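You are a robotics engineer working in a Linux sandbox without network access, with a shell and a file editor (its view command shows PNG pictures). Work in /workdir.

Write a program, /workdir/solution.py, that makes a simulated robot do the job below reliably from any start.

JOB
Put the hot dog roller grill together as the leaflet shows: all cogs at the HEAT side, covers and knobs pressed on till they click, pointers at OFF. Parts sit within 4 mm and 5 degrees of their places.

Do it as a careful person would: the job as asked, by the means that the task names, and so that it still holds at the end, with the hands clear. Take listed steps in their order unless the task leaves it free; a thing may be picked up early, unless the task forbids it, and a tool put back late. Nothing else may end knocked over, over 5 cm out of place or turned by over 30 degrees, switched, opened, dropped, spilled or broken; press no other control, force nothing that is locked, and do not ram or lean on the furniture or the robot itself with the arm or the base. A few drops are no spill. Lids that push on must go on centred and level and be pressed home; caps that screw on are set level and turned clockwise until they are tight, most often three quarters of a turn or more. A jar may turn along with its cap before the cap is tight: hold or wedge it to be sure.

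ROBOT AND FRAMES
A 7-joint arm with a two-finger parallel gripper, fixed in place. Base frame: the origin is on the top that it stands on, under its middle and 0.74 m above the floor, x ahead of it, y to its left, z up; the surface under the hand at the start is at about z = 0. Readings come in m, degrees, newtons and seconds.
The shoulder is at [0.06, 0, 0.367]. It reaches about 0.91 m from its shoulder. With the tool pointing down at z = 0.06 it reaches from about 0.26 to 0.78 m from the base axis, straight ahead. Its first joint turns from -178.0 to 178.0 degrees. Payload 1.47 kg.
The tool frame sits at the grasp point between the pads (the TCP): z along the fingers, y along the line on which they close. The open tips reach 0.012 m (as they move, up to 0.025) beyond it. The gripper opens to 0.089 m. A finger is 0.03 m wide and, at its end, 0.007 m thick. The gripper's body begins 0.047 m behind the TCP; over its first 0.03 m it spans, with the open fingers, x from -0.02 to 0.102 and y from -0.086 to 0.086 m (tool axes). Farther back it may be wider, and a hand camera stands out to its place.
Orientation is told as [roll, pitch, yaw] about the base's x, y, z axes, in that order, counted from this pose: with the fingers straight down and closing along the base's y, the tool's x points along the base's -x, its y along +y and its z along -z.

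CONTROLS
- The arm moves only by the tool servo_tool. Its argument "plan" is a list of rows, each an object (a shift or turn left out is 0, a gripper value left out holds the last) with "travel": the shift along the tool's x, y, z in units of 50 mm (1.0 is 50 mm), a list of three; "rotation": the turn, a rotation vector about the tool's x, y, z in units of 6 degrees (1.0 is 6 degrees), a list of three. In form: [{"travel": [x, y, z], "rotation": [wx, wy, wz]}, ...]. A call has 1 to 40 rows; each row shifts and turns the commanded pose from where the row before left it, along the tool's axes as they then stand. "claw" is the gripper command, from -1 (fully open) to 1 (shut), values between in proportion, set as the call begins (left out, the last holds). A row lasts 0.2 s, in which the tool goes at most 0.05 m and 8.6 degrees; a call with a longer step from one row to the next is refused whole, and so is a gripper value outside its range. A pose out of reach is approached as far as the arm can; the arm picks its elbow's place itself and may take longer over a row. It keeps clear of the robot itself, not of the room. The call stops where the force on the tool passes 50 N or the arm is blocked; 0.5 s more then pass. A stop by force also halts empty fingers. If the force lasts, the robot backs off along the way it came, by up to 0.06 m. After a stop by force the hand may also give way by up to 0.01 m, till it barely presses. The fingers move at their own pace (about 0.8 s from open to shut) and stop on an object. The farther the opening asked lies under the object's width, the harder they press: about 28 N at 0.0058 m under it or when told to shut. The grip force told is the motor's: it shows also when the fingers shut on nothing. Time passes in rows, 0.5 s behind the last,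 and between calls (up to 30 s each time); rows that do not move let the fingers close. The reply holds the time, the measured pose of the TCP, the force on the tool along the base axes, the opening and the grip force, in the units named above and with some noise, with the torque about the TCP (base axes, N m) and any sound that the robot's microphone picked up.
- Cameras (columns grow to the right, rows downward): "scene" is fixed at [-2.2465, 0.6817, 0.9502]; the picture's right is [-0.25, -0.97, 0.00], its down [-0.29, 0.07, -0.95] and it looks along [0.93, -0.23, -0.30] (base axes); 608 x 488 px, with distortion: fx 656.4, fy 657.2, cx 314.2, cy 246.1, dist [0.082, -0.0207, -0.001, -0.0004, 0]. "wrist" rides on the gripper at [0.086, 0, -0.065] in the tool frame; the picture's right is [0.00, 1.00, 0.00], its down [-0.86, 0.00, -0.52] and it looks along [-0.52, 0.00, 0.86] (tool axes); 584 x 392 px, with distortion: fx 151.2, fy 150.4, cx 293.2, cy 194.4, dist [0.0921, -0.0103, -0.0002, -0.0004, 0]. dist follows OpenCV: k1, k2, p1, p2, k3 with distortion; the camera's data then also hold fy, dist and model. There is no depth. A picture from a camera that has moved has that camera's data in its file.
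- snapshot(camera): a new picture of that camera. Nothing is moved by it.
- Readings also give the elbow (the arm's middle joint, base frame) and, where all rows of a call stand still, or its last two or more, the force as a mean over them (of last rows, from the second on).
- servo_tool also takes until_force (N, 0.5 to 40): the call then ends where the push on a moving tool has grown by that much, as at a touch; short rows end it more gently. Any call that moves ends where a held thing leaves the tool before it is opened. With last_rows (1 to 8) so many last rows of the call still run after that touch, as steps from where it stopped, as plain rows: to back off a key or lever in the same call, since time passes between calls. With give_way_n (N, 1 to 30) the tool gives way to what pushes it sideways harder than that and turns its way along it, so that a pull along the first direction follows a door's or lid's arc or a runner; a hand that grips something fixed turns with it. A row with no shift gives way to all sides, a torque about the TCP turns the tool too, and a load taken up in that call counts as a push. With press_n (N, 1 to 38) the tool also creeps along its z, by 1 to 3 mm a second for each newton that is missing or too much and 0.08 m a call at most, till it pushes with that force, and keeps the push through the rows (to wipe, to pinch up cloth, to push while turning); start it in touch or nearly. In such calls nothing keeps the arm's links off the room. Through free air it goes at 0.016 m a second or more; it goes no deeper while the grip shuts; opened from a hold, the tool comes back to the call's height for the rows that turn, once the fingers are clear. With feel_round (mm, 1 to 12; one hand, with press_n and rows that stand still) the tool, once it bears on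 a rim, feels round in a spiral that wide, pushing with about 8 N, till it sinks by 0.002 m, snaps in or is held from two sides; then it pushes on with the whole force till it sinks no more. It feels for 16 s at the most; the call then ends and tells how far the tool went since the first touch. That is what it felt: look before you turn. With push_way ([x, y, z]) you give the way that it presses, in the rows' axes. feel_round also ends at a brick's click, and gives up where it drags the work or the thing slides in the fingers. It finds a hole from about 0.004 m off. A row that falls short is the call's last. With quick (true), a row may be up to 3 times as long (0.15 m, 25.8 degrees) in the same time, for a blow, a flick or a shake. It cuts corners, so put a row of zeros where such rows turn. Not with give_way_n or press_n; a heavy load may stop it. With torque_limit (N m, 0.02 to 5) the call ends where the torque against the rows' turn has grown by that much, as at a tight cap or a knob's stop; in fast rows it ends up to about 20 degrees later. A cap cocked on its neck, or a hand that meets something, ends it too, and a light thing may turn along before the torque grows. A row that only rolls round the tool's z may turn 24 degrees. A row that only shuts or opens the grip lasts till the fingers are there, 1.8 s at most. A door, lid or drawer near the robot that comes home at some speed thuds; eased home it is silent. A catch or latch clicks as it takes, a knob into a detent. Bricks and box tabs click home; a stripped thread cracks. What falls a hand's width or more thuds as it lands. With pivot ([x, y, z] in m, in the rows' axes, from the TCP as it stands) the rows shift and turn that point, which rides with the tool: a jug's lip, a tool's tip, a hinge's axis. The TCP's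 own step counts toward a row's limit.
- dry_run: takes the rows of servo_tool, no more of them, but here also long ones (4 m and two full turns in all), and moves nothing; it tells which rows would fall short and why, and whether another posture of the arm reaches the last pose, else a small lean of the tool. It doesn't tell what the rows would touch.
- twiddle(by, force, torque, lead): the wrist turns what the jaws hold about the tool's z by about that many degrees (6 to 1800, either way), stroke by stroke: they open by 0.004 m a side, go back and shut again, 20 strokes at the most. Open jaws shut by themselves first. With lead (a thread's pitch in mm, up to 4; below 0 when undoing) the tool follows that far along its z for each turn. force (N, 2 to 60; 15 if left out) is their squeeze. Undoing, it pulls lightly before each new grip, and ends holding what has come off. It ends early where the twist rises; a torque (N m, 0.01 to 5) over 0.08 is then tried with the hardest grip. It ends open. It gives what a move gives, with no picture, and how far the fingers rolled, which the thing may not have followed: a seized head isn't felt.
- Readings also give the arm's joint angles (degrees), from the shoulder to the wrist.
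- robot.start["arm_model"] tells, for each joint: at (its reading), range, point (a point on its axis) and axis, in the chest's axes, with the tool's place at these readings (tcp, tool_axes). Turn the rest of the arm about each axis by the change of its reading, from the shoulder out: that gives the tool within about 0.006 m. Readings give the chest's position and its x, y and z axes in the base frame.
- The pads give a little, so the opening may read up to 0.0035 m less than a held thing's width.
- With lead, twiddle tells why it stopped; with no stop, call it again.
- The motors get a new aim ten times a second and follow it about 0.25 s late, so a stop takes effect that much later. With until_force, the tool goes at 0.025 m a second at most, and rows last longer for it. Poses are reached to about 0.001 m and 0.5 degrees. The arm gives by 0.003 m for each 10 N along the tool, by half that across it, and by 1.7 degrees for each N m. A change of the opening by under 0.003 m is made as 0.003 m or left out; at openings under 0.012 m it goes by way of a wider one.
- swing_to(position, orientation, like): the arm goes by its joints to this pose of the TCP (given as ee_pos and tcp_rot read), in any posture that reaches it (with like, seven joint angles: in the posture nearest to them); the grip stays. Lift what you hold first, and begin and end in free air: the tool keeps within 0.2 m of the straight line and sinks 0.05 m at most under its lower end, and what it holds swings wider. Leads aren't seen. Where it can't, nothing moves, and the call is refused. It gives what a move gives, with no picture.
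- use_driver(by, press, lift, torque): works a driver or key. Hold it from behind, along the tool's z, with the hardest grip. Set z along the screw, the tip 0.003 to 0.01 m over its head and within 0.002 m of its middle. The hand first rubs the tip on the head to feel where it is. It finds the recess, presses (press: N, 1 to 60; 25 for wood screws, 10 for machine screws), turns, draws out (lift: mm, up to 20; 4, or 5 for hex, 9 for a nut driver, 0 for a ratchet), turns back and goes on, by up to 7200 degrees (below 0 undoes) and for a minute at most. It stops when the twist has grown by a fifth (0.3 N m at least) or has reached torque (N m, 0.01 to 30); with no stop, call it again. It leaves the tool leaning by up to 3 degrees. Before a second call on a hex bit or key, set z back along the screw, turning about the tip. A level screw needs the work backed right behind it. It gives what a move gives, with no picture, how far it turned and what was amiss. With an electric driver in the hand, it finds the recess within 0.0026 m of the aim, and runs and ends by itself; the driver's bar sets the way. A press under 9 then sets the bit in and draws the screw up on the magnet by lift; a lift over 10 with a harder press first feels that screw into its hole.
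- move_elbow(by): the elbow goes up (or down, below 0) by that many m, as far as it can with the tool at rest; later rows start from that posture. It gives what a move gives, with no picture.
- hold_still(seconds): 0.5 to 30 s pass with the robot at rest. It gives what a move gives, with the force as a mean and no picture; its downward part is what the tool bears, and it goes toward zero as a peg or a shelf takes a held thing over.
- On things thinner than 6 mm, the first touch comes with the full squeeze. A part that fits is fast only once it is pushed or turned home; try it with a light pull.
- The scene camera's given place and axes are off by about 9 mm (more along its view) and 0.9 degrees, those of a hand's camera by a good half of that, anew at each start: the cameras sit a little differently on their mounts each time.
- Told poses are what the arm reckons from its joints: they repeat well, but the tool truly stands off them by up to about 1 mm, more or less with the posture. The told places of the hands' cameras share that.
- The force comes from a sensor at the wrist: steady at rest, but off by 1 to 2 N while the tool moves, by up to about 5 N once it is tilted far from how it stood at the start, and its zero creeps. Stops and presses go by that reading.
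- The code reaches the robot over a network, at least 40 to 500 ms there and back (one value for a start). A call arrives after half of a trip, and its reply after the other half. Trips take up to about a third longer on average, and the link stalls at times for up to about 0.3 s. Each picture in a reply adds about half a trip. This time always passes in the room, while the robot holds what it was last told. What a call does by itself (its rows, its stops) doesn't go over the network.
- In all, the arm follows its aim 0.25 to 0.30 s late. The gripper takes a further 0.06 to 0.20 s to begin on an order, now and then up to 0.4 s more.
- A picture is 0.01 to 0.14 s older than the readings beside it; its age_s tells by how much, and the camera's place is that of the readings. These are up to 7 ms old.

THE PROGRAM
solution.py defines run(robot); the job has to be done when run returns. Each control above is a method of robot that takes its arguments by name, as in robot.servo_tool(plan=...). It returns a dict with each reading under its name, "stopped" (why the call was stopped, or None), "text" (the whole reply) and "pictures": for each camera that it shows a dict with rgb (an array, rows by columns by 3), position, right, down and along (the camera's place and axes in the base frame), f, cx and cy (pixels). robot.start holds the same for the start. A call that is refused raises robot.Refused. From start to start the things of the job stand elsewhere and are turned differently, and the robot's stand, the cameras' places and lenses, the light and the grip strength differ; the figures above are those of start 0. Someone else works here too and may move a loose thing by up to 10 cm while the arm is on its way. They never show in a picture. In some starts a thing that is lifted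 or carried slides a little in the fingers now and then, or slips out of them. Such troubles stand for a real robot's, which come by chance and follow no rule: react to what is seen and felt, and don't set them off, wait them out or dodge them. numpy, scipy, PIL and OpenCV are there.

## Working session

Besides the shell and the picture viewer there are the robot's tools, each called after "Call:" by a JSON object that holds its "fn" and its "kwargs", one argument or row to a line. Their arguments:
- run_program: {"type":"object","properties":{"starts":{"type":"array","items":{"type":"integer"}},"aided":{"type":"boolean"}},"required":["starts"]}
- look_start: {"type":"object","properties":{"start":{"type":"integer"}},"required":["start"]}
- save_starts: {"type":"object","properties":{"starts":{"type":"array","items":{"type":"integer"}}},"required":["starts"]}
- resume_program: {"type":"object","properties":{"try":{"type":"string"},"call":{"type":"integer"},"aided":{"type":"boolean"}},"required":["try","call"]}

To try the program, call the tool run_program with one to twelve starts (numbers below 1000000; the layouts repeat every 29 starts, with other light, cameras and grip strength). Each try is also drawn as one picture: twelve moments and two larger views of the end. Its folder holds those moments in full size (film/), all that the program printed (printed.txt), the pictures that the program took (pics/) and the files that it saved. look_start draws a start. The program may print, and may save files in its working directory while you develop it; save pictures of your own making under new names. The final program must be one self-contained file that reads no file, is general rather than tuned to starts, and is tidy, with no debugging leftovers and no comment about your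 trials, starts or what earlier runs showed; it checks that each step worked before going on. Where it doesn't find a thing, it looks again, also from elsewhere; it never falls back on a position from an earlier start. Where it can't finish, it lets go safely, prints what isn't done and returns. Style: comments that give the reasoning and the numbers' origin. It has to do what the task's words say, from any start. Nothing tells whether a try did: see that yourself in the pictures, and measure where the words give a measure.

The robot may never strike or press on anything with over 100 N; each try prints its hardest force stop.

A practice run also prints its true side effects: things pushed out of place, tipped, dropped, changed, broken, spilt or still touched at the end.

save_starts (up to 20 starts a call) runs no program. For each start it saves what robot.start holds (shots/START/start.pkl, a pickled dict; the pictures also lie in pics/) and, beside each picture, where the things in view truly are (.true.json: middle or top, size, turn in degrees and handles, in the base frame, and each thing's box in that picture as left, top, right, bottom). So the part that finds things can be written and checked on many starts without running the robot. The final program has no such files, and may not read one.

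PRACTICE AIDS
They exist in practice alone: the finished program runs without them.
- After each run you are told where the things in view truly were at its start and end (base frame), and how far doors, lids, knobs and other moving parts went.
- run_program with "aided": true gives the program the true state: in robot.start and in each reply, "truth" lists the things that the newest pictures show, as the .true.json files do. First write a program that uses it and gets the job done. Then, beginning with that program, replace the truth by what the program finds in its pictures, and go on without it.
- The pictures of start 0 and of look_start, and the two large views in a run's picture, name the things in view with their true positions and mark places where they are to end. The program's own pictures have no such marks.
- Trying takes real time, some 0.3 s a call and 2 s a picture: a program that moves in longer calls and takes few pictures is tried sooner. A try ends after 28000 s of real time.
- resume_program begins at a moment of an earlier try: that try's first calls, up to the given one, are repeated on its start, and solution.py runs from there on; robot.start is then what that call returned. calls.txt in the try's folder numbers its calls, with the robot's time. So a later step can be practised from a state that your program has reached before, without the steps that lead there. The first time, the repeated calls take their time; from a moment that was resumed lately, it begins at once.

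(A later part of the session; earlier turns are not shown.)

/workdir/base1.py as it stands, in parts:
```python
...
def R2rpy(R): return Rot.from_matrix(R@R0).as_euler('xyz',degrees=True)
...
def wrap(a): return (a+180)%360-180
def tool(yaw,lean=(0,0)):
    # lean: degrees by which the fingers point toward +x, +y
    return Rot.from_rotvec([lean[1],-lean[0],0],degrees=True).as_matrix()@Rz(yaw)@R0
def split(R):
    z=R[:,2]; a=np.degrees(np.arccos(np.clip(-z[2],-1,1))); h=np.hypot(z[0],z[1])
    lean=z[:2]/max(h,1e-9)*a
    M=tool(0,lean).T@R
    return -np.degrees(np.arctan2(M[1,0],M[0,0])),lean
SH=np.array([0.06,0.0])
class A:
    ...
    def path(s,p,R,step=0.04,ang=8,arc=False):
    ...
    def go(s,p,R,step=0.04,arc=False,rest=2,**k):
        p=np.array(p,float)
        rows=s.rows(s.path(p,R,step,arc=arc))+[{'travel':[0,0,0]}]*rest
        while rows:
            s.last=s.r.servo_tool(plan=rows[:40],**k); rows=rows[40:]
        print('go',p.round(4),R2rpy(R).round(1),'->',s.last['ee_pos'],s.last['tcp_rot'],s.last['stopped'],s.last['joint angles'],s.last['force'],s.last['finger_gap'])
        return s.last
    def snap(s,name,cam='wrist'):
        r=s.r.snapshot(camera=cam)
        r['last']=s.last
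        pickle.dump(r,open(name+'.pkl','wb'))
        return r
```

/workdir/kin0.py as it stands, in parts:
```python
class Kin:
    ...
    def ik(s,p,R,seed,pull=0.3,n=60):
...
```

View /workdir/v/a.png

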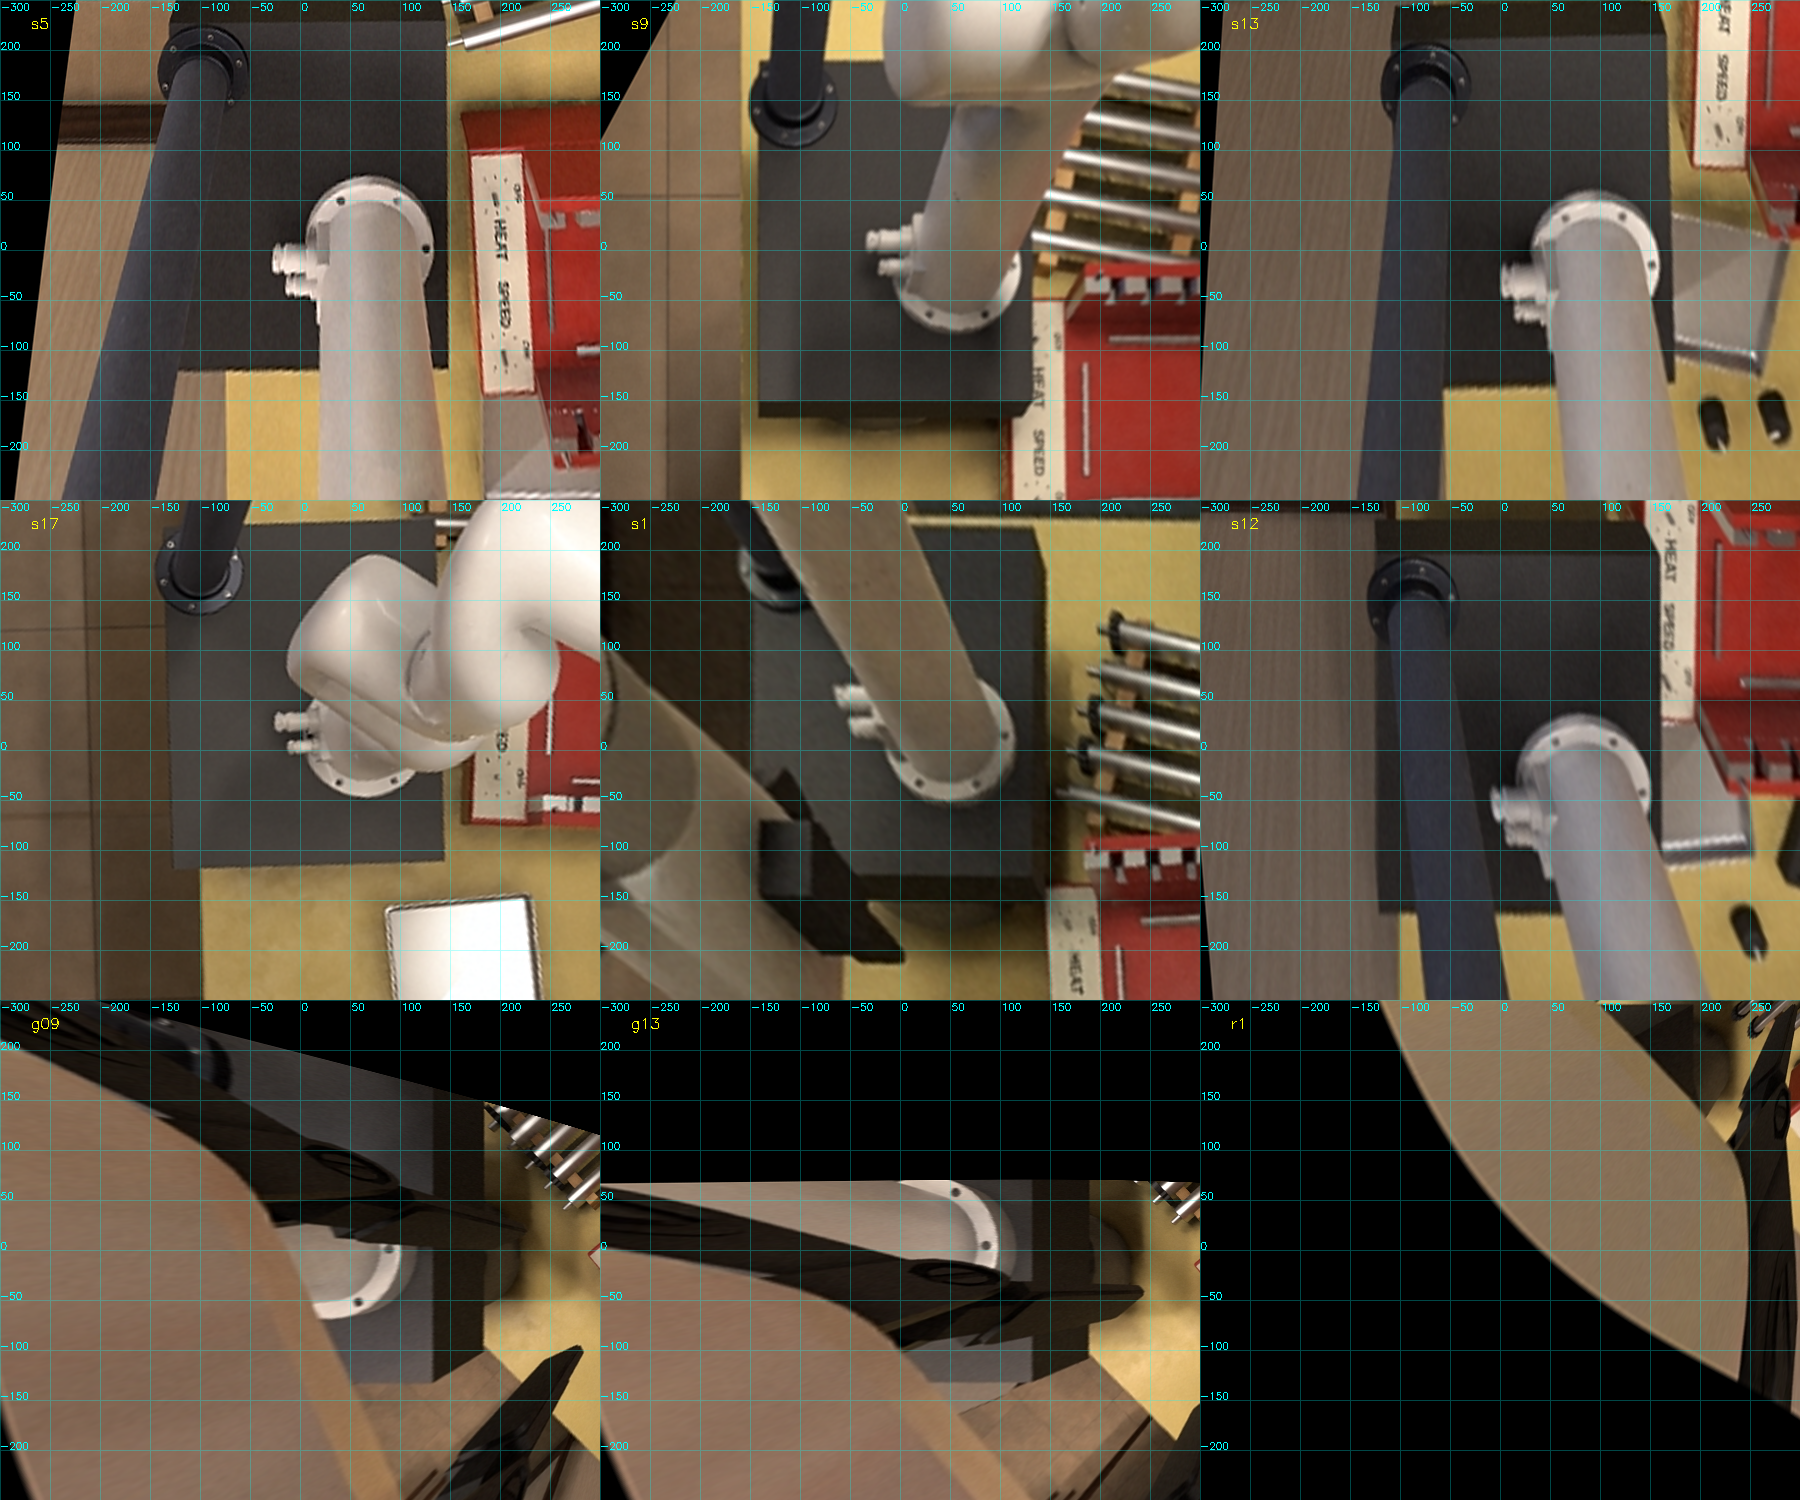

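View /workdir/v/b.png

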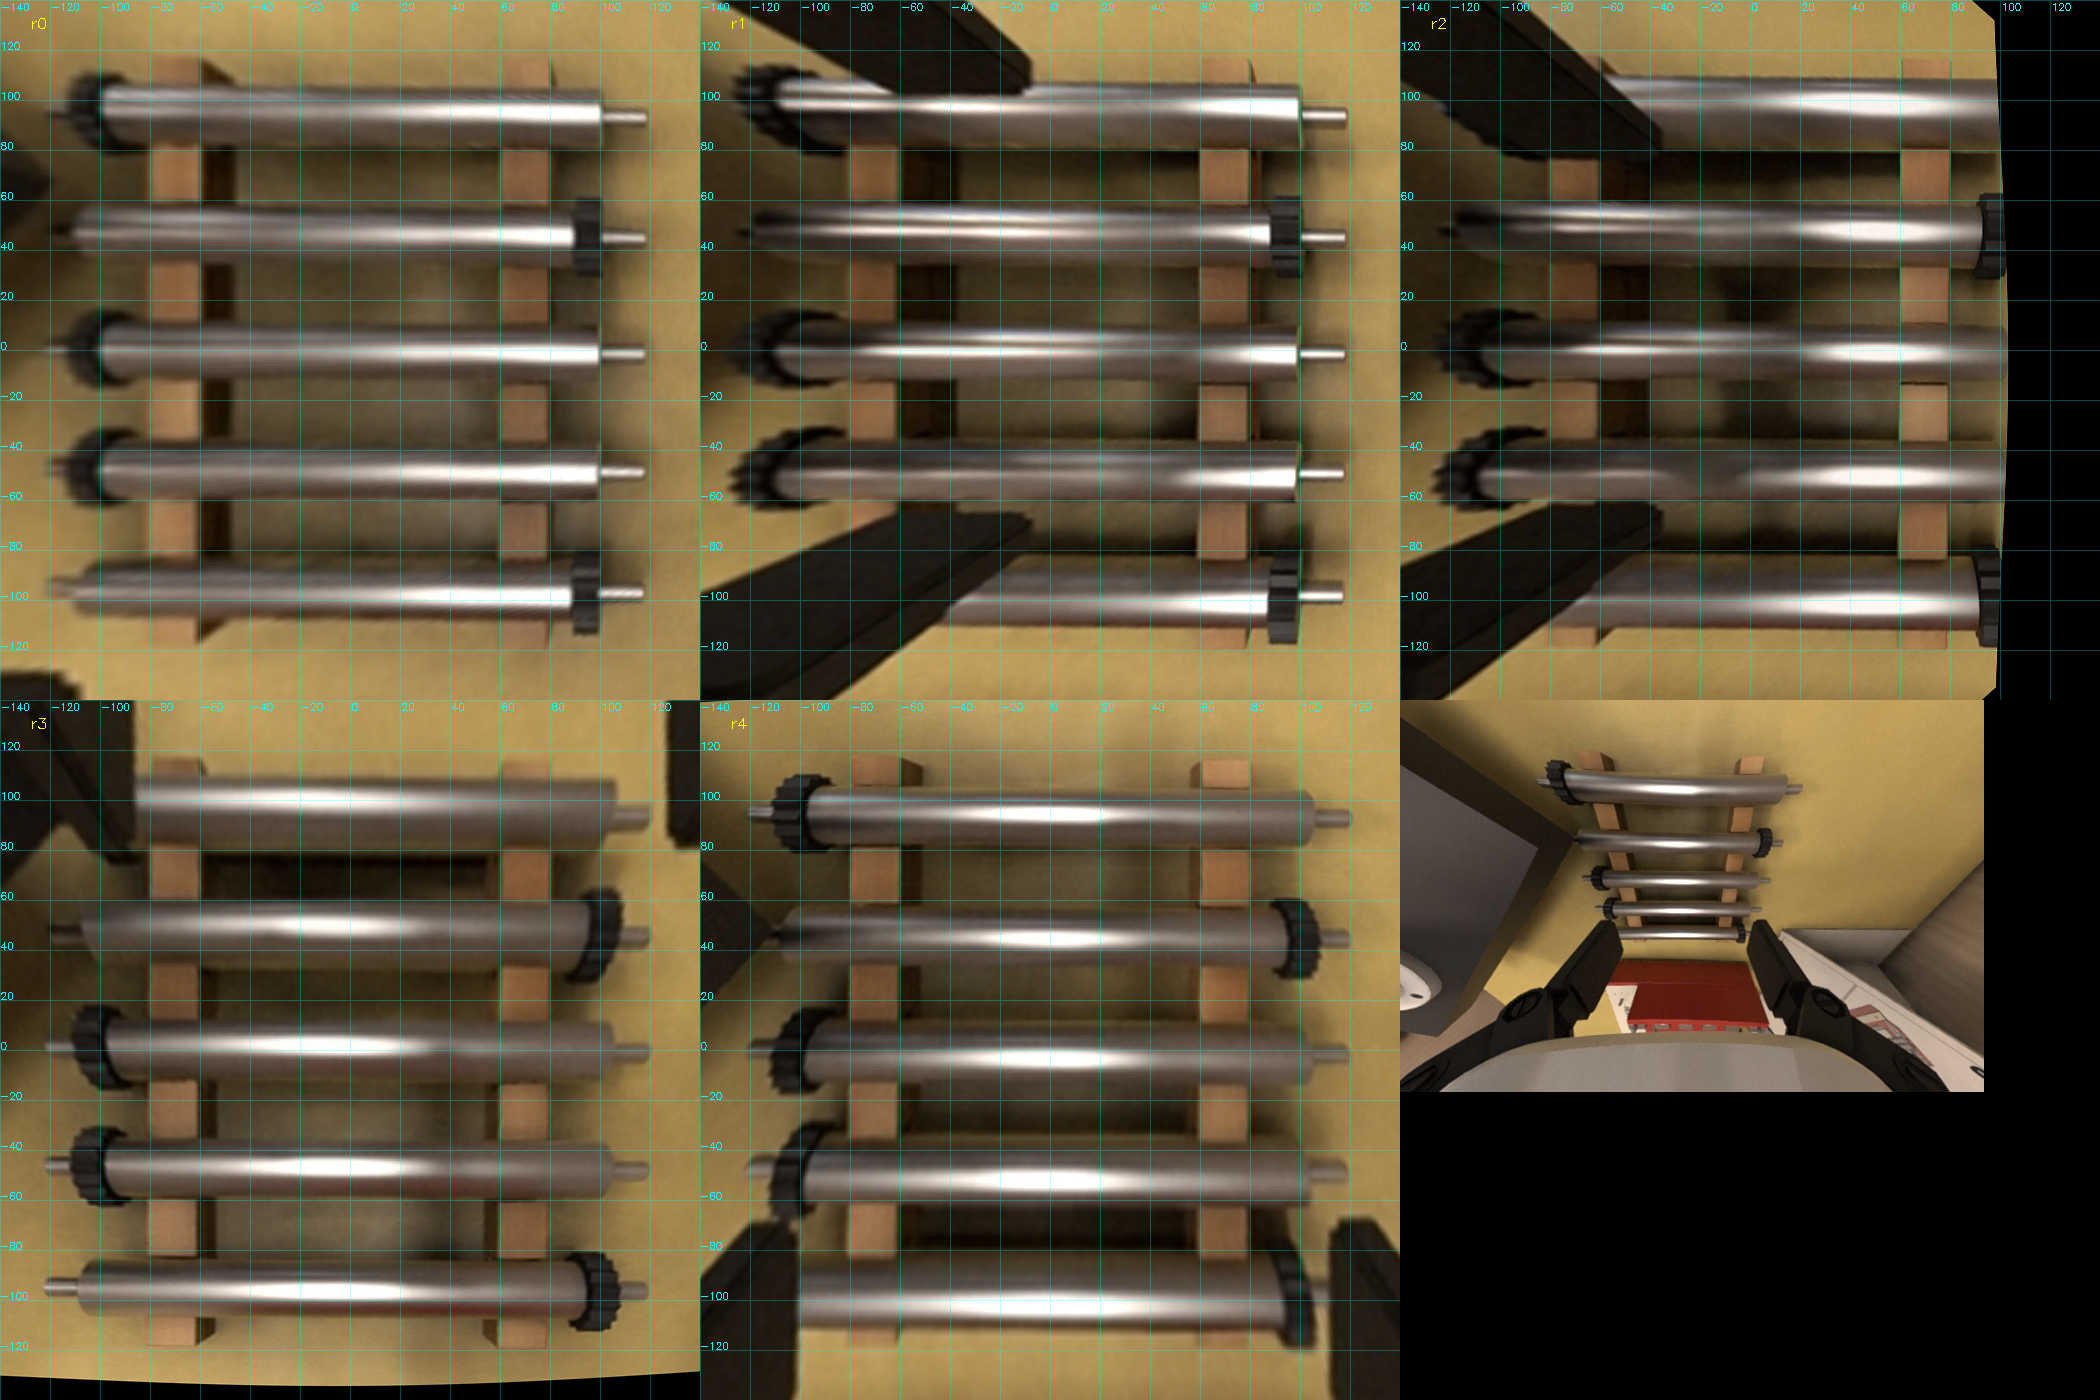

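```bash
cd /workdir; cat base1.py kin0.py > solution.py; cat >> solution.py <<'E'
def run(robot):
    a=A(robot); k=Kin(robot.start)
    def swing(p,R,q):
        try:
            t=time.time(); t0=a.last['time_s']
            r=robot.swing_to(position=[float(x) for x in p],orientation=[float(x) for x in R2rpy(R)],like=[float(x) for x in q])
            a.last=r
            print('swing',np.round(p,3),R2rpy(R).round(0),np.round(q),'->',r['ee_pos'],r['tcp_rot'],r['joint angles'],r['stopped'],round(r['time_s']-t0,1),round(time.time()-t,1))
            return r
        except robot.Refused as e: print('refused',np.round(p,3),R2rpy(R).round(0),np.round(q),e)
    def dry(p,R):
        rows=a.rows(a.path(np.array(p),R,1,180))
        return robot.dry_run(plan=rows)['text']
    p=np.array([0.36,0,0.25]); q,_=k.ik(p,tool(180),np.array([0,0,0,150,0,30,0.])); r=swing(p,tool(180),q); print(r['text'])
    for yaw in [180,135,90]:
      for r in [0.09,0.105,0.12,0.14,0.16,0.19]:
        for lean in [0,8,16]:
            t=dry([0.06+r,-0.0,0.085],tool(yaw,(-lean,0))); print(yaw,r,lean,t[t.find('short by'):])
    for r in [0.72,0.74,0.76,0.78,0.8]:
        for lean in [0,10,20,30]:
            t=dry([0.06+r,-0.0,0.025],tool(180,(lean,0))); print(r,lean,t[t.find('short by'):])
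    for (p,yaw,lean,seed) in [([0.24,0,0.2],180,0,[-12,11,17,155,160,-14,-155]),([0.2,0,0.2],180,0,[-12,11,17,155,160,-14,-155]),([0.2,0,0.2],180,0,[-60,11,60,165,130,-24,-125]),([0.175,0,0.2],180,0,[-12,11,17,155,160,-14,-155]),([0.17,-0.04,0.2],180,10,[-32,11,17,155,160,-14,-155]),([0.24,0,0.2],90,0,[-12,11,17,155,160,-14,-65]),([0.30,0,0.2],90,0,[0,0,0,165,0,14,90]),([0.4,0,0.2],90,0,[0,0,0,165,0,14,90])]:
        p=np.array(p); R=tool(yaw,(-lean,0)); q,e=k.ik(p,R,np.array(seed,float)); print('ik',e)
        if swing(p,R,q):
            print(robot.dry_run(plan=a.rows(a.path(p-[0,0,0.115],R)))['text'])
            a.go(p-[0,0,0.03],R); a.go(p-[0,0,0.06],R); a.go(p,R)
E
```

```text
(no output)
```

Call:
{"fn": "run_program", "kwargs": {
  "starts": [9],
  "aided": true
}}

```text
start 9: the program ran to its end; ended at 63 s after 107 calls; force stops 0; side effects: none; picture: runs/007_start9/film.png
truly, at the start (base frame, m): roller grill middle [0.266, -0.125, 0.055], turned -90.0 degrees; drip pan middle [0.118, -0.439, 0.009], turned 95.0 degrees; roller middle [0.292, 0.258, 0.024], turned -11.0 degrees; roller middle [0.282, 0.211, 0.024], turned 169.0 degrees; roller middle [0.274, 0.166, 0.024], turned -11.0 degrees; roller middle [0.265, 0.119, 0.024], turned -11.0 degrees; roller middle [0.255, 0.072, 0.024], turned 169.0 degrees; bearing cover middle [0.336, -0.392, 0.008], turned -160.0 degrees; control knob middle [0.221, -0.612, 0.01], turned 157.0 degrees; bearing cover middle [0.451, -0.505, 0.008], turned -167.0 degrees; control knob middle [0.355, -0.636, 0.01], turned -30.0 degrees; grill leaflet middle [0.537, -0.132, 0.133], turned -92.0 degrees; drying cradle middle [0.274, 0.165, 0.012], turned -101.0 degrees
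truly, at the end (base frame, m): roller grill middle [0.266, -0.125, 0.055], turned -90.0 degrees; drip pan middle [0.118, -0.439, 0.009], turned 95.0 degrees; roller middle [0.292, 0.258, 0.024], turned -11.0 degrees; roller middle [0.282, 0.211, 0.024], turned 169.0 degrees; roller middle [0.274, 0.166, 0.024], turned -11.0 degrees; roller middle [0.265, 0.119, 0.024], turned -11.0 degrees; roller middle [0.255, 0.072, 0.024], turned 169.0 degrees; bearing cover middle [0.336, -0.392, 0.008], turned -160.0 degrees; control knob middle [0.221, -0.612, 0.01], turned 157.0 degrees; bearing cover middle [0.451, -0.505, 0.008], turned -167.0 degrees; control knob middle [0.355, -0.636, 0.01], turned -30.0 degrees; grill leaflet middle [0.537, -0.132, 0.133], turned -92.0 degrees; drying cradle middle [0.274, 0.165, 0.012], turned -101.0 degrees
 0.1997] [0.0, 0.0, -180.0] None [53.5, -32.4, -36.4, 164.7, 153.5, -45.5, -139.1] [-0.3, 0.3, 0.3] 0.0889
ik 0.009561346845910531
refused [0.175 0.    0.2  ] [  0.   0. 180.] [  12.  -30.   -8.  167.  173.  -42. -170.] it found no way there; nothing moved
ik 0.032060585968121114
swing [ 0.17 -0.04  0.2 ] [  0. -10. 180.] [  15.  -18.  -23.  161.  169.  -46. -173.] -> [0.1695, -0.0397, 0.1996] [0.0, -9.9, -180.0] [53.7, -31.8, -51.0, 163.2, 151.1, -52.5, -150.0] None 1.5 0.9
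every row is in reach
go [ 0.17 -0.04  0.17] [  0. -10. 180.] -> [0.1704, -0.0403, 0.1704] [0.1, -10.1, 179.9] None [61.9, -27.4, -60.6, 164.5, 147.5, -45.6, -147.3] [-0.2, 0.5, 0.6] 0.0889
go [ 0.17 -0.04  0.14] [  0. -10. 180.] -> [0.1703, -0.0398, 0.14] [0.1, -10.1, 180.0] None [74.4, -22.4, -73.9, 165.4, 144.1, -37.5, -144.5] [-0.1, 0.3, 0.5] 0.0889
go [ 0.17 -0.04  0.2 ] [  0. -10. 180.] -> [0.1698, -0.0401, 0.2001] [-0.2, -9.8, 180.0] None [58.8, -36.6, -54.1, 163.9, 147.2, -55.2, -144.0] [0.0, 0.1, 0.8] 0.0889
ik 0.030744405927833264
swing [0.24 0.   0.2 ] [ 0.  0. 90.] [  8. -14.  -6. 155. 173. -39. -87.] -> [0.2404, -0.0004, 0.1996] [-0.1, -0.1, 90.0] [16.7, -14.6, -14.0, 155.1, 174.5, -39.1, -82.6] None 2.2 1.4
every row is in reach
go [0.24 0.   0.17] [ 0.  0. 90.] -> [0.239, -0.0002, 0.1702] [-0.1, -0.1, 90.1] None [17.5, -9.5, -15.5, 156.7, 175.4, -32.4, -84.1] [0.0, 0.5, 0.4] 0.0889
go [0.24 0.   0.14] [ 0.  0. 90.] -> [0.24, 0.0004, 0.14] [0.2, 0.3, 90.2] None [26.5, -2.9, -24.6, 157.1, 176.5, -25.8, -85.1] [0.1, 0.3, 0.6] 0.0889
go [0.24 0.   0.2 ] [ 0.  0. 90.] -> [0.2396, 0.0004, 0.2004] [0.0, 0.1, 90.1] None [25.8, -15.5, -21.0, 155.3, 171.2, -39.6, -77.8] [0.0, 0.2, 0.2] 0.0889
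ik 2.2108376152001974e-16
refused [0.3 0.  0.2] [ 0.  0. 90.] [ -0. -37.   0. 172.  -0.  45.  90.] it found no way there; nothing moved
ik 1.5201231696055648e-16
swing [0.4 0.  0.2] [ 0.  0. 90.] [ -0. -12.   0. 153.  -0.  39.  90.] -> [0.4003, -0.0002, 0.1999] [0.1, 0.1, 89.8] [-2.5, -12.2, 2.6, 153.3, 0.8, 39.1, 89.6] None 5.0 2.9
every row is in reach
go [0.4  0.   0.17] [ 0.  0. 90.] -> [0.3996, -0.0001, 0.1699] [0.0, 0.1, 90.3] None [-2.6, -7.4, 2.7, 154.9, 0.5, 32.4, 89.3] [0.0, 0.1, 0.3] 0.0889
go [0.4  0.   0.14] [ 0.  0. 90.] -> [0.3996, 0.0007, 0.14] [0.0, -0.3, 89.8] None [-2.7, -1.6, 2.8, 155.7, 0.8, 25.8, 89.5] [0.1, 0.3, 0.4] 0.0889
go [0.4 0.  0.2] [ 0.  0. 90.] -> [0.4012, -0.0003, 0.2003] [0.0, 0.1, 90.3] None [-2.8, -12.2, 2.9, 153.2, 0.9, 39.0, 89.1] [0.0, 0.2, 0.0] 0.0889
```

```bash
cd /workdir; cut -c1-330 runs/*_start9/printed.txt
```

```text
swing [0.36 0.   0.25] [  0.   0. 180.] [ -0. -28.  -0. 157.  -0.  51.  -0.] -> [0.3601, 0.0, 0.2497] [-0.1, 0.0, 179.9] [-0.1, -28.0, 0.1, 156.8, 0.2, 51.3, 0.0] None 3.6 3.2
time_s: 3.6
ee_pos: [0.3601, 0.0, 0.2497]
tcp_rot: [-0.1, 0.0, 179.9]
force: [0.2, 0.0, 0.3]
moment: [0.0, 0.04, 0.0]
finger_gap: 0.0889
grasp_force: 0.1
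joint angles: [-0.1, -28.0, 0.1, 156.8, 0.2, 51.3, 0.0]
elbow: [-0.031, 0.0, 0.65]
chest position: [0.0002, -0.0, 0.367]
chest axes: [[1.0, 0.0, 0.0], [0.0, 1.0, 0.0], [0.0, 0.0, 1.0]]
180 0.09 0 short by 0.106 m and 0.0 degrees; no clear posture reaches the last pose from here)
180 0.09 8 short by 0.085 m and 2.0 degrees; no clear posture reaches the last pose from here)
180 0.09 16 short by 0.028 m and 2.0 degrees; no clear posture reaches the last pose from here)
180 0.105 0 short by 0.086 m and 1.0 degrees; no clear posture reaches the last pose from here; it does with the tool turned by [0.0, 15.0, 0.0] degrees about the base axes)
180 0.105 8 short by 0.064 m and 2.0 degrees; no clear posture reaches the last pose from here; it does with the tool turned by [-11.0, 11.0, 1.0] degrees about the base axes)
180 0.105 16 h
180 0.12 0 short by 0.073 m and 0.0 degrees; no clear posture reaches the last pose from here; it does with the tool turned by [-11.0, 11.0, 0.0] degrees about the base axes)
180 0.12 8 short by 0.037 m and 1.0 degrees; another posture of the arm reaches the last pose)
180 0.12 16 h
180 0.14 0 short by 0.057 m and 0.0 degrees; another posture of the arm reaches the last pose)
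180 0.14 8 h
180 0.14 16 h
180 0.16 0 short by 0.017 m and 0.0 degrees; another posture of the arm reaches the last pose)
180 0.16 8 h
180 0.16 16 h
180 0.19 0 h
180 0.19 8 h
180 0.19 16 h
135 0.09 0 short by 0.106 m and 18.0 degrees; no clear posture reaches the last pose from here)
135 0.09 8 short by 0.078 m and 14.0 degrees; no clear posture reaches the last pose from here)
135 0.09 16 short by 0.044 m and 8.0 degrees; no clear posture reaches the last pose from here)
135 0.105 0 short by 0.086 m and 15.0 degrees; no clear posture reaches the last pose from here)
135 0.105 8 short by 0.064 m and 12.0 degrees; no clear posture reaches the last pose from here)
135 0.105 16 short by 0.027 m and 5.0 degrees; no clear posture reaches the last pose from here)
135 0.12 0 short by 0.072 m and 13.0 degrees; no clear posture reaches the last pose from here)
135 0.12 8 short by 0.041 m and 8.0 degrees; no clear posture reaches the last pose from here; it does with the tool turned by [-21.0, 21.0, 3.0] degrees about the base axes)
135 0.12 16 short by 0.009 m and 2.0 degrees; no clear posture reaches the last pose from here; it does with the tool turned by [-20.0, 21.0, 6.0] degrees about the base axes)
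135 0.14 0 short by 0.056 m and 11.0 degrees; another posture of the arm reaches the last pose)
135 0.14 8 h
135 0.14 16 h
135 0.16 0 short by 0.017 m and 3.0 degrees; another posture of the arm reaches the last pose)
135 0.16 8 h
135 0.16 16 h
135 0.19 0 h
135 0.19 8 h
135 0.19 16 h
90 0.09 0 short by 0.102 m and 35.0 degrees; no clear posture reaches the last pose from here)
90 0.09 8 short by 0.081 m and 28.0 degrees; no clear posture reaches the last pose from here)
90 0.09 16 short by 0.063 m and 22.0 degrees; no clear posture reaches the last pose from here)
90 0.105 0 short by 0.086 m and 30.0 degrees; no clear posture reaches the last pose from here)
90 0.105 8 short by 0.062 m and 21.0 degrees; no clear posture reaches the last pose from here)
90 0.105 16 short by 0.046 m and 16.0 degrees; no clear posture reaches the last pose from here)
90 0.12 0 short by 0.072 m and 27.0 degrees; no clear posture reaches the last pose from here)
90 0.12 8 short by 0.037 m and 13.0 degrees; no clear posture reaches the last pose from here)
90 0.12 16 short by 0.035 m and 13.0 degrees; no clear posture reaches the last pose from here)
90 0.14 0 short by 0.055 m and 21.0 degrees; no clear posture reaches the last pose from here; it does with the tool turned by [-21.0, 21.0, 0.0] degrees about the base axes)
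90 0.14 8 short by 0.017 m and 6.0 degrees; no clear posture reaches the last pose from here; it does with the tool turned by [-11.0, 11.0, 1.0] degrees about the base axes)
90 0.14 16 short by 0.003 m and 1.0 degrees; no clear posture reaches the last pose from here; it does with the tool turned by [-10.0, 11.0, 3.0] degrees about the base axes)
90 0.16 0 short by 0.025 m and 10.0 degrees; no clear posture reaches the last pose from here; it does with the tool turned by [-11.0, 11.0, 0.0] degrees about the base axes)
90 0.16 8 h
90 0.16 16 h
90 0.19 0 h
90 0.19 8 h
90 0.19 16 h
0.72 0 h
0.72 10 h
0.72 20 h
0.72 30 h
0.74 0 short by 0.023 m and 0.0 degrees; no clear posture reaches the last pose from here; it does with the tool turned by [0.0, -30.0, 0.0] degrees about the base axes)
0.74 10 h
0.74 20 h
0.74 30 h
0.76 0 short by 0.044 m and 0.0 degrees; no clear posture reaches the last pose from here; it does with the tool turned by [0.0, -30.0, 0.0] degrees about the base axes)
0.76 10 short by 0.005 m and 0.0 degrees; no clear posture reaches the last pose from here; it does with the tool turned by [0.0, -30.0, 0.0] degrees about the base axes)
0.76 20 h
0.76 30 h
0.78 0 short by 0.065 m and 0.0 degrees; no clear posture reaches the last pose from here)
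0.78 10 short by 0.025 m and 0.0 degrees; no clear posture reaches the last pose from here; it does with the tool turned by [0.0, -30.0, 0.0] degrees about the base axes)
0.78 20 h
0.78 30 h
0.8 0 short by 0.085 m and 0.0 degrees; no clear posture reaches the last pose from here)
0.8 10 short by 0.047 m and 1.0 degrees; no clear posture reaches the last pose from here)
0.8 20 short by 0.011 m and 0.0 degrees; no clear posture reaches the last pose from here)
0.8 30 h
ik 0.013744836386590844
swing [0.24 0.   0.2 ] [  0.   0. 180.] [  15.  -14.  -12.  155.  173.  -39. -173.] -> [0.2404, 0.0, 0.1999] [0.2, 0.1, 179.8] [18.9, -14.7, -15.2, 155.1, 173.6, -39.2, -170.7] None 21.4 4.2
every row is in reach
go [0.24 0.   0.17] [  0.   0. 180.] -> [0.2395, -0.0001, 0.1701] [-0.1, -0.2, -179.6] None [25.7, -9.6, -22.8, 156.5, 173.4, -32.7, -171.6] [0.1, 0.1, 0.2] 0.0889
go [0.24 0.   0.14] [  0.   0. 180.] -> [0.24, 0.0004, 0.14] [-0.1, 0.0, 179.8] None [30.8, -3.2, -29.4, 157.2, 176.5, -25.6, -175.2] [0.1, 0.1, 0.3] 0.0889
go [0.24 0.   0.2 ] [  0.   0. 180.] -> [0.2402, -0.0009, 0.2001] [-0.2, 0.0, 179.8] None [46.0, -19.0, -37.3, 155.8, 162.7, -40.8, -156.4] [-0.1, 0.1, -0.4] 0.0889
ik 0.010278386586778472
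swing [0.2 0.  0.2] [  0.   0. 180.] [  13.  -23.   -9.  162.  173.  -41. -171.] -> [0.1998, -0.0004, 0.2004] [-0.2, 0.0, 179.8] [44.8, -29.3, -31.3, 163.9, 158.7, -43.7, -147.2] None 1.2 0.7
every row is in reach
go [0.2  0.   0.17] [  0.   0. 180.] -> [0.2002, 0.0, 0.1696] [0.2, 0.1, -179.7] None [50.6, -23.6, -36.6, 165.9, 155.5, -35.9, -143.7] [0.0, 0.4, -0.1] 0.0889
go [0.2  0.   0.14] [  0.   0. 180.] -> [0.1993, 0.0005, 0.1402] [-0.1, -0.2, 179.8] None [54.4, -15.7, -42.7, 166.6, 156.6, -27.1, -146.0] [0.0, 0.2, 0.1] 0.0889
go [0.2 0.  0.2] [  0.   0. 180.] -> [0.2004, -0.0002, 0.1999] [0.0, 0.0, -180.0] None [50.1, -30.7, -34.3, 164.2, 155.7, -44.6, -142.5] [0.0, 0.3, -0.1] 0.0889
ik 0.013120211193622808
swing [0.2 0.  0.2] [  0.   0. 180.] [  12.  -23.   -9.  162.  173.  -41. -172.] -> [0.2002, -0.0002, 0.1999] [0.0, 0.0, -180.0] [52.2, -31.7, -35.6, 164.4, 154.4, -45.1, -140.5] None 1.0 0.8
every row is in reach
go [0.2  0.   0.17] [  0.   0. 180.] -> [0.1995, 0.0003, 0.17] [0.1, 0.0, -180.0] None [54.2, -25.2, -39.1, 166.3, 153.3, -36.9, -140.1] [-0.2, 0.2, 0.3] 0.0889
go [0.2  0.   0.14] [  0.   0. 180.] -> [0.2004, -0.0002, 0.1402] [0.1, 0.0, -180.0] None [58.2, -16.9, -45.0, 167.0, 153.5, -27.7, -141.7] [-0.2, 0.0, 0.3] 0.0889
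go [0.2 0.  0.2] [  0.   0. 180.] -> [0.2, -0.0005, 0.1997] [0.0, 0.0, -180.0] None [53.5, -32.4, -36.4, 164.7, 153.5, -45.5, -139.1] [-0.3, 0.3, 0.3] 0.0889
ik 0.009561346845910531
refused [0.175 0.    0.2  ] [  0.   0. 180.] [  12.  -30.   -8.  167.  173.  -42. -170.] it found no way there; nothing moved
ik 0.032060585968121114
swing [ 0.17 -0.04  0.2 ] [  0. -10. 180.] [  15.  -18.  -23.  161.  169.  -46. -173.] -> [0.1695, -0.0397, 0.1996] [0.0, -9.9, -180.0] [53.7, -31.8, -51.0, 163.2, 151.1, -52.5, -150.0] None 1.5 0.9
every row is in reach
go [ 0.17 -0.04  0.17] [  0. -10. 180.] -> [0.1704, -0.0403, 0.1704] [0.1, -10.1, 179.9] None [61.9, -27.4, -60.6, 164.5, 147.5, -45.6, -147.3] [-0.2, 0.5, 0.6] 0.0889
go [ 0.17 -0.04  0.14] [  0. -10. 180.] -> [0.1703, -0.0398, 0.14] [0.1, -10.1, 180.0] None [74.4, -22.4, -73.9, 165.4, 144.1, -37.5, -144.5] [-0.1, 0.3, 0.5] 0.0889
go [ 0.17 -0.04  0.2 ] [  0. -10. 180.] -> [0.1698, -0.0401, 0.2001] [-0.2, -9.8, 180.0] None [58.8, -36.6, -54.1, 163.9, 147.2, -55.2, -144.0] [0.0, 0.1, 0.8] 0.0889
ik 0.030744405927833264
swing [0.24 0.   0.2 ] [ 0.  0. 90.] [  8. -14.  -6. 155. 173. -39. -87.] -> [0.2404, -0.0004, 0.1996] [-0.1, -0.1, 90.0] [16.7, -14.6, -14.0, 155.1, 174.5, -39.1, -82.6] None 2.2 1.4
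every row is in reach
go [0.24 0.   0.17] [ 0.  0. 90.] -> [0.239, -0.0002, 0.1702] [-0.1, -0.1, 90.1] None [17.5, -9.5, -15.5, 156.7, 175.4, -32.4, -84.1] [0.0, 0.5, 0.4] 0.0889
go [0.24 0.   0.14] [ 0.  0. 90.] -> [0.24, 0.0004, 0.14] [0.2, 0.3, 90.2] None [26.5, -2.9, -24.6, 157.1, 176.5, -25.8, -85.1] [0.1, 0.3, 0.6] 0.0889
go [0.24 0.   0.2 ] [ 0.  0. 90.] -> [0.2396, 0.0004, 0.2004] [0.0, 0.1, 90.1] None [25.8, -15.5, -21.0, 155.3, 171.2, -39.6, -77.8] [0.0, 0.2, 0.2] 0.0889
ik 2.2108376152001974e-16
refused [0.3 0.  0.2] [ 0.  0. 90.] [ -0. -37.   0. 172.  -0.  45.  90.] it found no way there; nothing moved
ik 1.5201231696055648e-16
swing [0.4 0.  0.2] [ 0.  0. 90.] [ -0. -12.   0. 153.  -0.  39.  90.] -> [0.4003, -0.0002, 0.1999] [0.1, 0.1, 89.8] [-2.5, -12.2, 2.6, 153.3, 0.8, 39.1, 89.6] None 5.0 2.9
every row is in reach
go [0.4  0.   0.17] [ 0.  0. 90.] -> [0.3996, -0.0001, 0.1699] [0.0, 0.1, 90.3] None [-2.6, -7.4, 2.7, 154.9, 0.5, 32.4, 89.3] [0.0, 0.1, 0.3] 0.0889
go [0.4  0.   0.14] [ 0.  0. 90.] -> [0.3996, 0.0007, 0.14] [0.0, -0.3, 89.8] None [-2.7, -1.6, 2.8, 155.7, 0.8, 25.8, 89.5] [0.1, 0.3, 0.4] 0.0889
go [0.4 0.  0.2] [ 0.  0. 90.] -> [0.4012, -0.0003, 0.2003] [0.0, 0.1, 90.3] None [-2.8, -12.2, 2.9, 153.2, 0.9, 39.0, 89.1] [0.0, 0.2, 0.0] 0.0889
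```

```bash
cd /workdir; cat >> base1.py <<'E'
    def swing(s,p,R,ps=0):
        p=np.array(p,float)
        az=np.degrees(np.arctan2(*(p[:2]-SH)[::-1])); y,l=split(R)
        q,e=s.k.ik(p,R,np.array([az-ps,0,ps,130,0,40,wrap(az-y+180)]),pull=0.3)
        try:
            t0=s.last['time_s']
            r=s.r.swing_to(position=[float(x) for x in p],orientation=[float(x) for x in R2rpy(R)],like=[float(x) for x in q])
            s.last=r
            print('swing',np.round(p,3),R2rpy(R).round(0),np.round(q),round(e,4),'->',r['ee_pos'],r['tcp_rot'],r['joint angles'],r['stopped'],round(r['time_s']-t0,1))
            return r
        except s.r.Refused as e: print('refused',np.round(p,3),R2rpy(R).round(0),np.round(q),e)
    def hold(s,t=0.5):
        s.last=s.r.hold_still(seconds=t); return s.last
E
cat base1.py kin0.py > solution.py; cat >> solution.py <<'E'
def run(robot):
    a=A(robot); a.k=Kin(robot.start)
    c=robot.start['pictures']['scene']
    al=c['along']; P=c['position']+al*0.42
    print(P)
    a.swing([0.2,0.4,0.4],tool(-110))
    z=c['down']
    for i,(x,cl) in enumerate([(c['right'],-1),(-al,-1),(-al,0.3),(-al,1),(al,0.3)]):
        R=np.array([x,np.cross(z,x),z]).T
        if a.swing(P+z*0.1,R):
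            a.go(P+z*0.1,R,claw=cl,rest=6); a.snap(f'h{i}','scene'); a.snap(f'w{i}')
    a.go(a.p,a.R,claw=-1,rest=5)
    a.swing([0.2,0.35,0.35],tool(-110))
    a.swing([0.38,0.0,0.33],tool(180))
    for i,(p,y) in enumerate([([0.36,0.12,0.3],200),([0.36,0.12,0.2],110),([0.36,0.12,0.2],-70),([0.40,0.12,0.2],50)]):
        a.swing(p,tool(y)); a.hold(); a.snap(f'g{i}')
    a.swing([0.38,0.0,0.25],tool(180))
    for z in [0.3,0.2,0.15]:
        for r in [0.3,0.28,0.26,0.24,0.22]:
            if not a.swing([0.06+r,0,z],tool(180)): break
        a.swing([0.38,0.0,0.25],tool(180))
    a.swing([0.33,-0.2,0.2],tool(150)); a.hold(); a.snap('s0')
    T=a.r.snapshot(camera='wrist')['truth']; print(T)
    a.swing([0.28,-0.24,0.12],tool(150))
    for i,(p,y) in enumerate([([0.28,-0.24,0.08],90),([0.28,-0.26,0.06],180),([0.285,-0.297,0.05],180),([0.285,-0.25,0.05],90),([0.36,-0.16,0.06],180),([0.36,-0.13,0.05],73),([0.36,-0.13,0.05],253),([0.29,-0.13,0.06],30)]):
        a.go(p,tool(y)); a.snap(f'p{i}')
E
```

```text
(no output)
```

Call:
{"fn": "run_program", "kwargs": {
  "starts": [12],
  "aided": true
}}

```text
start 12: the program ran to its end; ended at 128 s after 76 calls; force stops 0; side effects: none; picture: runs/008_start12/film.png
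truly, at the start (base frame, m): roller grill middle [0.28, 0.117, 0.055], turned -91.0 degrees; drip pan middle [0.2, -0.135, 0.009], turned 97.0 degrees; roller middle [0.226, 0.512, 0.024], turned 8.0 degrees; roller middle [0.233, 0.464, 0.024], turned -172.0 degrees; roller middle [0.239, 0.419, 0.024], turned 8.0 degrees; roller middle [0.246, 0.372, 0.024], turned 8.0 degrees; roller middle [0.253, 0.325, 0.024], turned -172.0 degrees; bearing cover middle [0.367, -0.14, 0.008], turned -17.0 degrees; bearing cover middle [0.54, -0.243, 0.008], turned 93.0 degrees; control knob middle [0.285, -0.297, 0.01], turned -163.0 degrees; drying cradle middle [0.24, 0.418, 0.012], turned -82.0 degrees; grill leaflet middle [0.559, 0.241, 0.133], turned -90.0 degrees
truly, at the end (base frame, m): roller grill middle [0.28, 0.117, 0.055], turned -91.0 degrees; drip pan middle [0.2, -0.135, 0.009], turned 97.0 degrees; roller middle [0.226, 0.512, 0.024], turned 8.0 degrees; roller middle [0.233, 0.464, 0.024], turned -172.0 degrees; roller middle [0.239, 0.419, 0.024], turned 8.0 degrees; roller middle [0.246, 0.372, 0.024], turned 8.0 degrees; roller middle [0.253, 0.325, 0.024], turned -172.0 degrees; bearing cover middle [0.367, -0.14, 0.008], turned -17.0 degrees; bearing cover middle [0.54, -0.243, 0.008], turned 93.0 degrees; control knob middle [0.285, -0.297, 0.01], turned -163.0 degrees
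yaw': -172.0, 'tilt': 3, 'foot_top_z': [0.007, 0.04]}, {'name': 'roller', 'centre': [0.239, 0.419, 0.024], 'size': [0.238, 0.032, 0.032], 'yaw': 8.0, 'tilt': 3, 'foot_top_z': [0.007, 0.04]}, {'name': 'roller', 'centre': [0.246, 0.372, 0.024], 'size': [0.238, 0.032, 0.032], 'yaw': 8.0, 'tilt': 3, 'foot_top_z': [0.007, 0.04]}, {'name': 'roller', 'centre': [0.253, 0.325, 0.024], 'size': [0.238, 0.032, 0.032], 'yaw': -172.0, 'tilt': 3, 'foot_top_z': [0.007, 0.04]}, {'name': 'bearing cover', 'centre': [0.367, -0.14, 0.008], 'size': [0.03, 0.208, 0.016], 'yaw': -17.0, 'tilt': 0, 'foot_top_z': [0.0, 0.016]}, {'name': 'control knob', 'centre': [0.103, -0.264, 0.01], 'size': [0.032, 0.032, 0.02], 'yaw': -101.0, 'tilt': 0, 'foot_top_z': [0.0, 0.02]}, {'name': 'bearing cover', 'centre': [0.54, -0.243, 0.008], 'size': [0.03, 0.208, 0.016], 'yaw': 93.0, 'tilt': 0, 'foot_top_z': [0.0, 0.016]}, {'name': 'control knob', 'centre': [0.285, -0.297, 0.01], 'size': [0.032, 0.032, 0.02], 'yaw': -163.0, 'tilt': 0, 'foot_top_z': [0.0, 0.02]}]
swing [ 0.28 -0.24  0.12] [  0.   0. 150.] [-47.   1.  -0. 159.   0.  21. -18.] 0.0 -> [0.2802, -0.2398, 0.12] [-0.1, -0.2, 150.2] [-39.6, 0.7, -7.8, 158.4, 0.4, 21.1, -17.9] None 2.2
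go [ 0.28 -0.24  0.08] [ 0.  0. 90.] -> [0.2805, -0.2403, 0.0801] [0.0, 0.0, 89.9] None [-33.8, 10.5, -11.4, 157.7, 9.7, 12.2, 35.5] [0.3, 0.0, 0.1] 0.0883
go [ 0.28 -0.26  0.06] [  0.   0. 180.] -> [0.28, -0.2599, 0.0591] [0.3, 0.1, 179.8] None [-56.1, 16.8, 4.4, 154.4, -9.3, 8.6, -42.6] [0.3, 0.0, -0.1] 0.0883
go [ 0.285 -0.297  0.05 ] [  0.   0. 180.] -> [0.2842, -0.297, 0.0506] [-0.2, -0.2, -179.7] None [-59.3, 21.8, 4.6, 147.4, -9.1, 11.1, -46.4] [0.3, -0.1, -0.2] 0.0883
go [ 0.285 -0.25   0.05 ] [ 0.  0. 90.] -> [0.2855, -0.2497, 0.0495] [-0.4, -0.1, 90.0] None [-35.1, 19.3, -7.8, 153.9, 23.3, 7.4, 24.3] [0.1, -0.1, 0.0] 0.0883
go [ 0.36 -0.16  0.06] [  0.   0. 180.] -> [0.3602, -0.1604, 0.0594] [0.3, -0.3, 179.7] None [-32.1, 16.7, 2.6, 154.2, -7.1, 9.2, -22.2] [0.3, -0.1, 0.0] 0.0883
go [ 0.36 -0.13  0.05] [ 0.  0. 73.] -> [0.3601, -0.13, 0.0496] [-0.3, -0.2, 73.4] None [-8.0, 18.7, -9.2, 155.4, 28.3, 6.6, 61.9] [0.2, -0.1, -0.1] 0.0883
go [ 0.36 -0.13  0.05] [   0.    0. -107.] -> [0.3602, -0.1293, 0.0489] [-0.1, 0.0, -107.2] None [-45.0, 19.5, 13.9, 154.4, -34.8, 8.2, -70.1] [0.2, 0.0, -0.2] 0.0883
go [ 0.29 -0.13  0.06] [ 0.  0. 30.] -> [0.2897, -0.131, 0.0612] [0.1, 0.0, 30.2] None [-1.3, 11.1, -16.8, 166.0, 42.6, 4.8, 89.5] [0.2, -0.1, 0.0] 0.0883
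```

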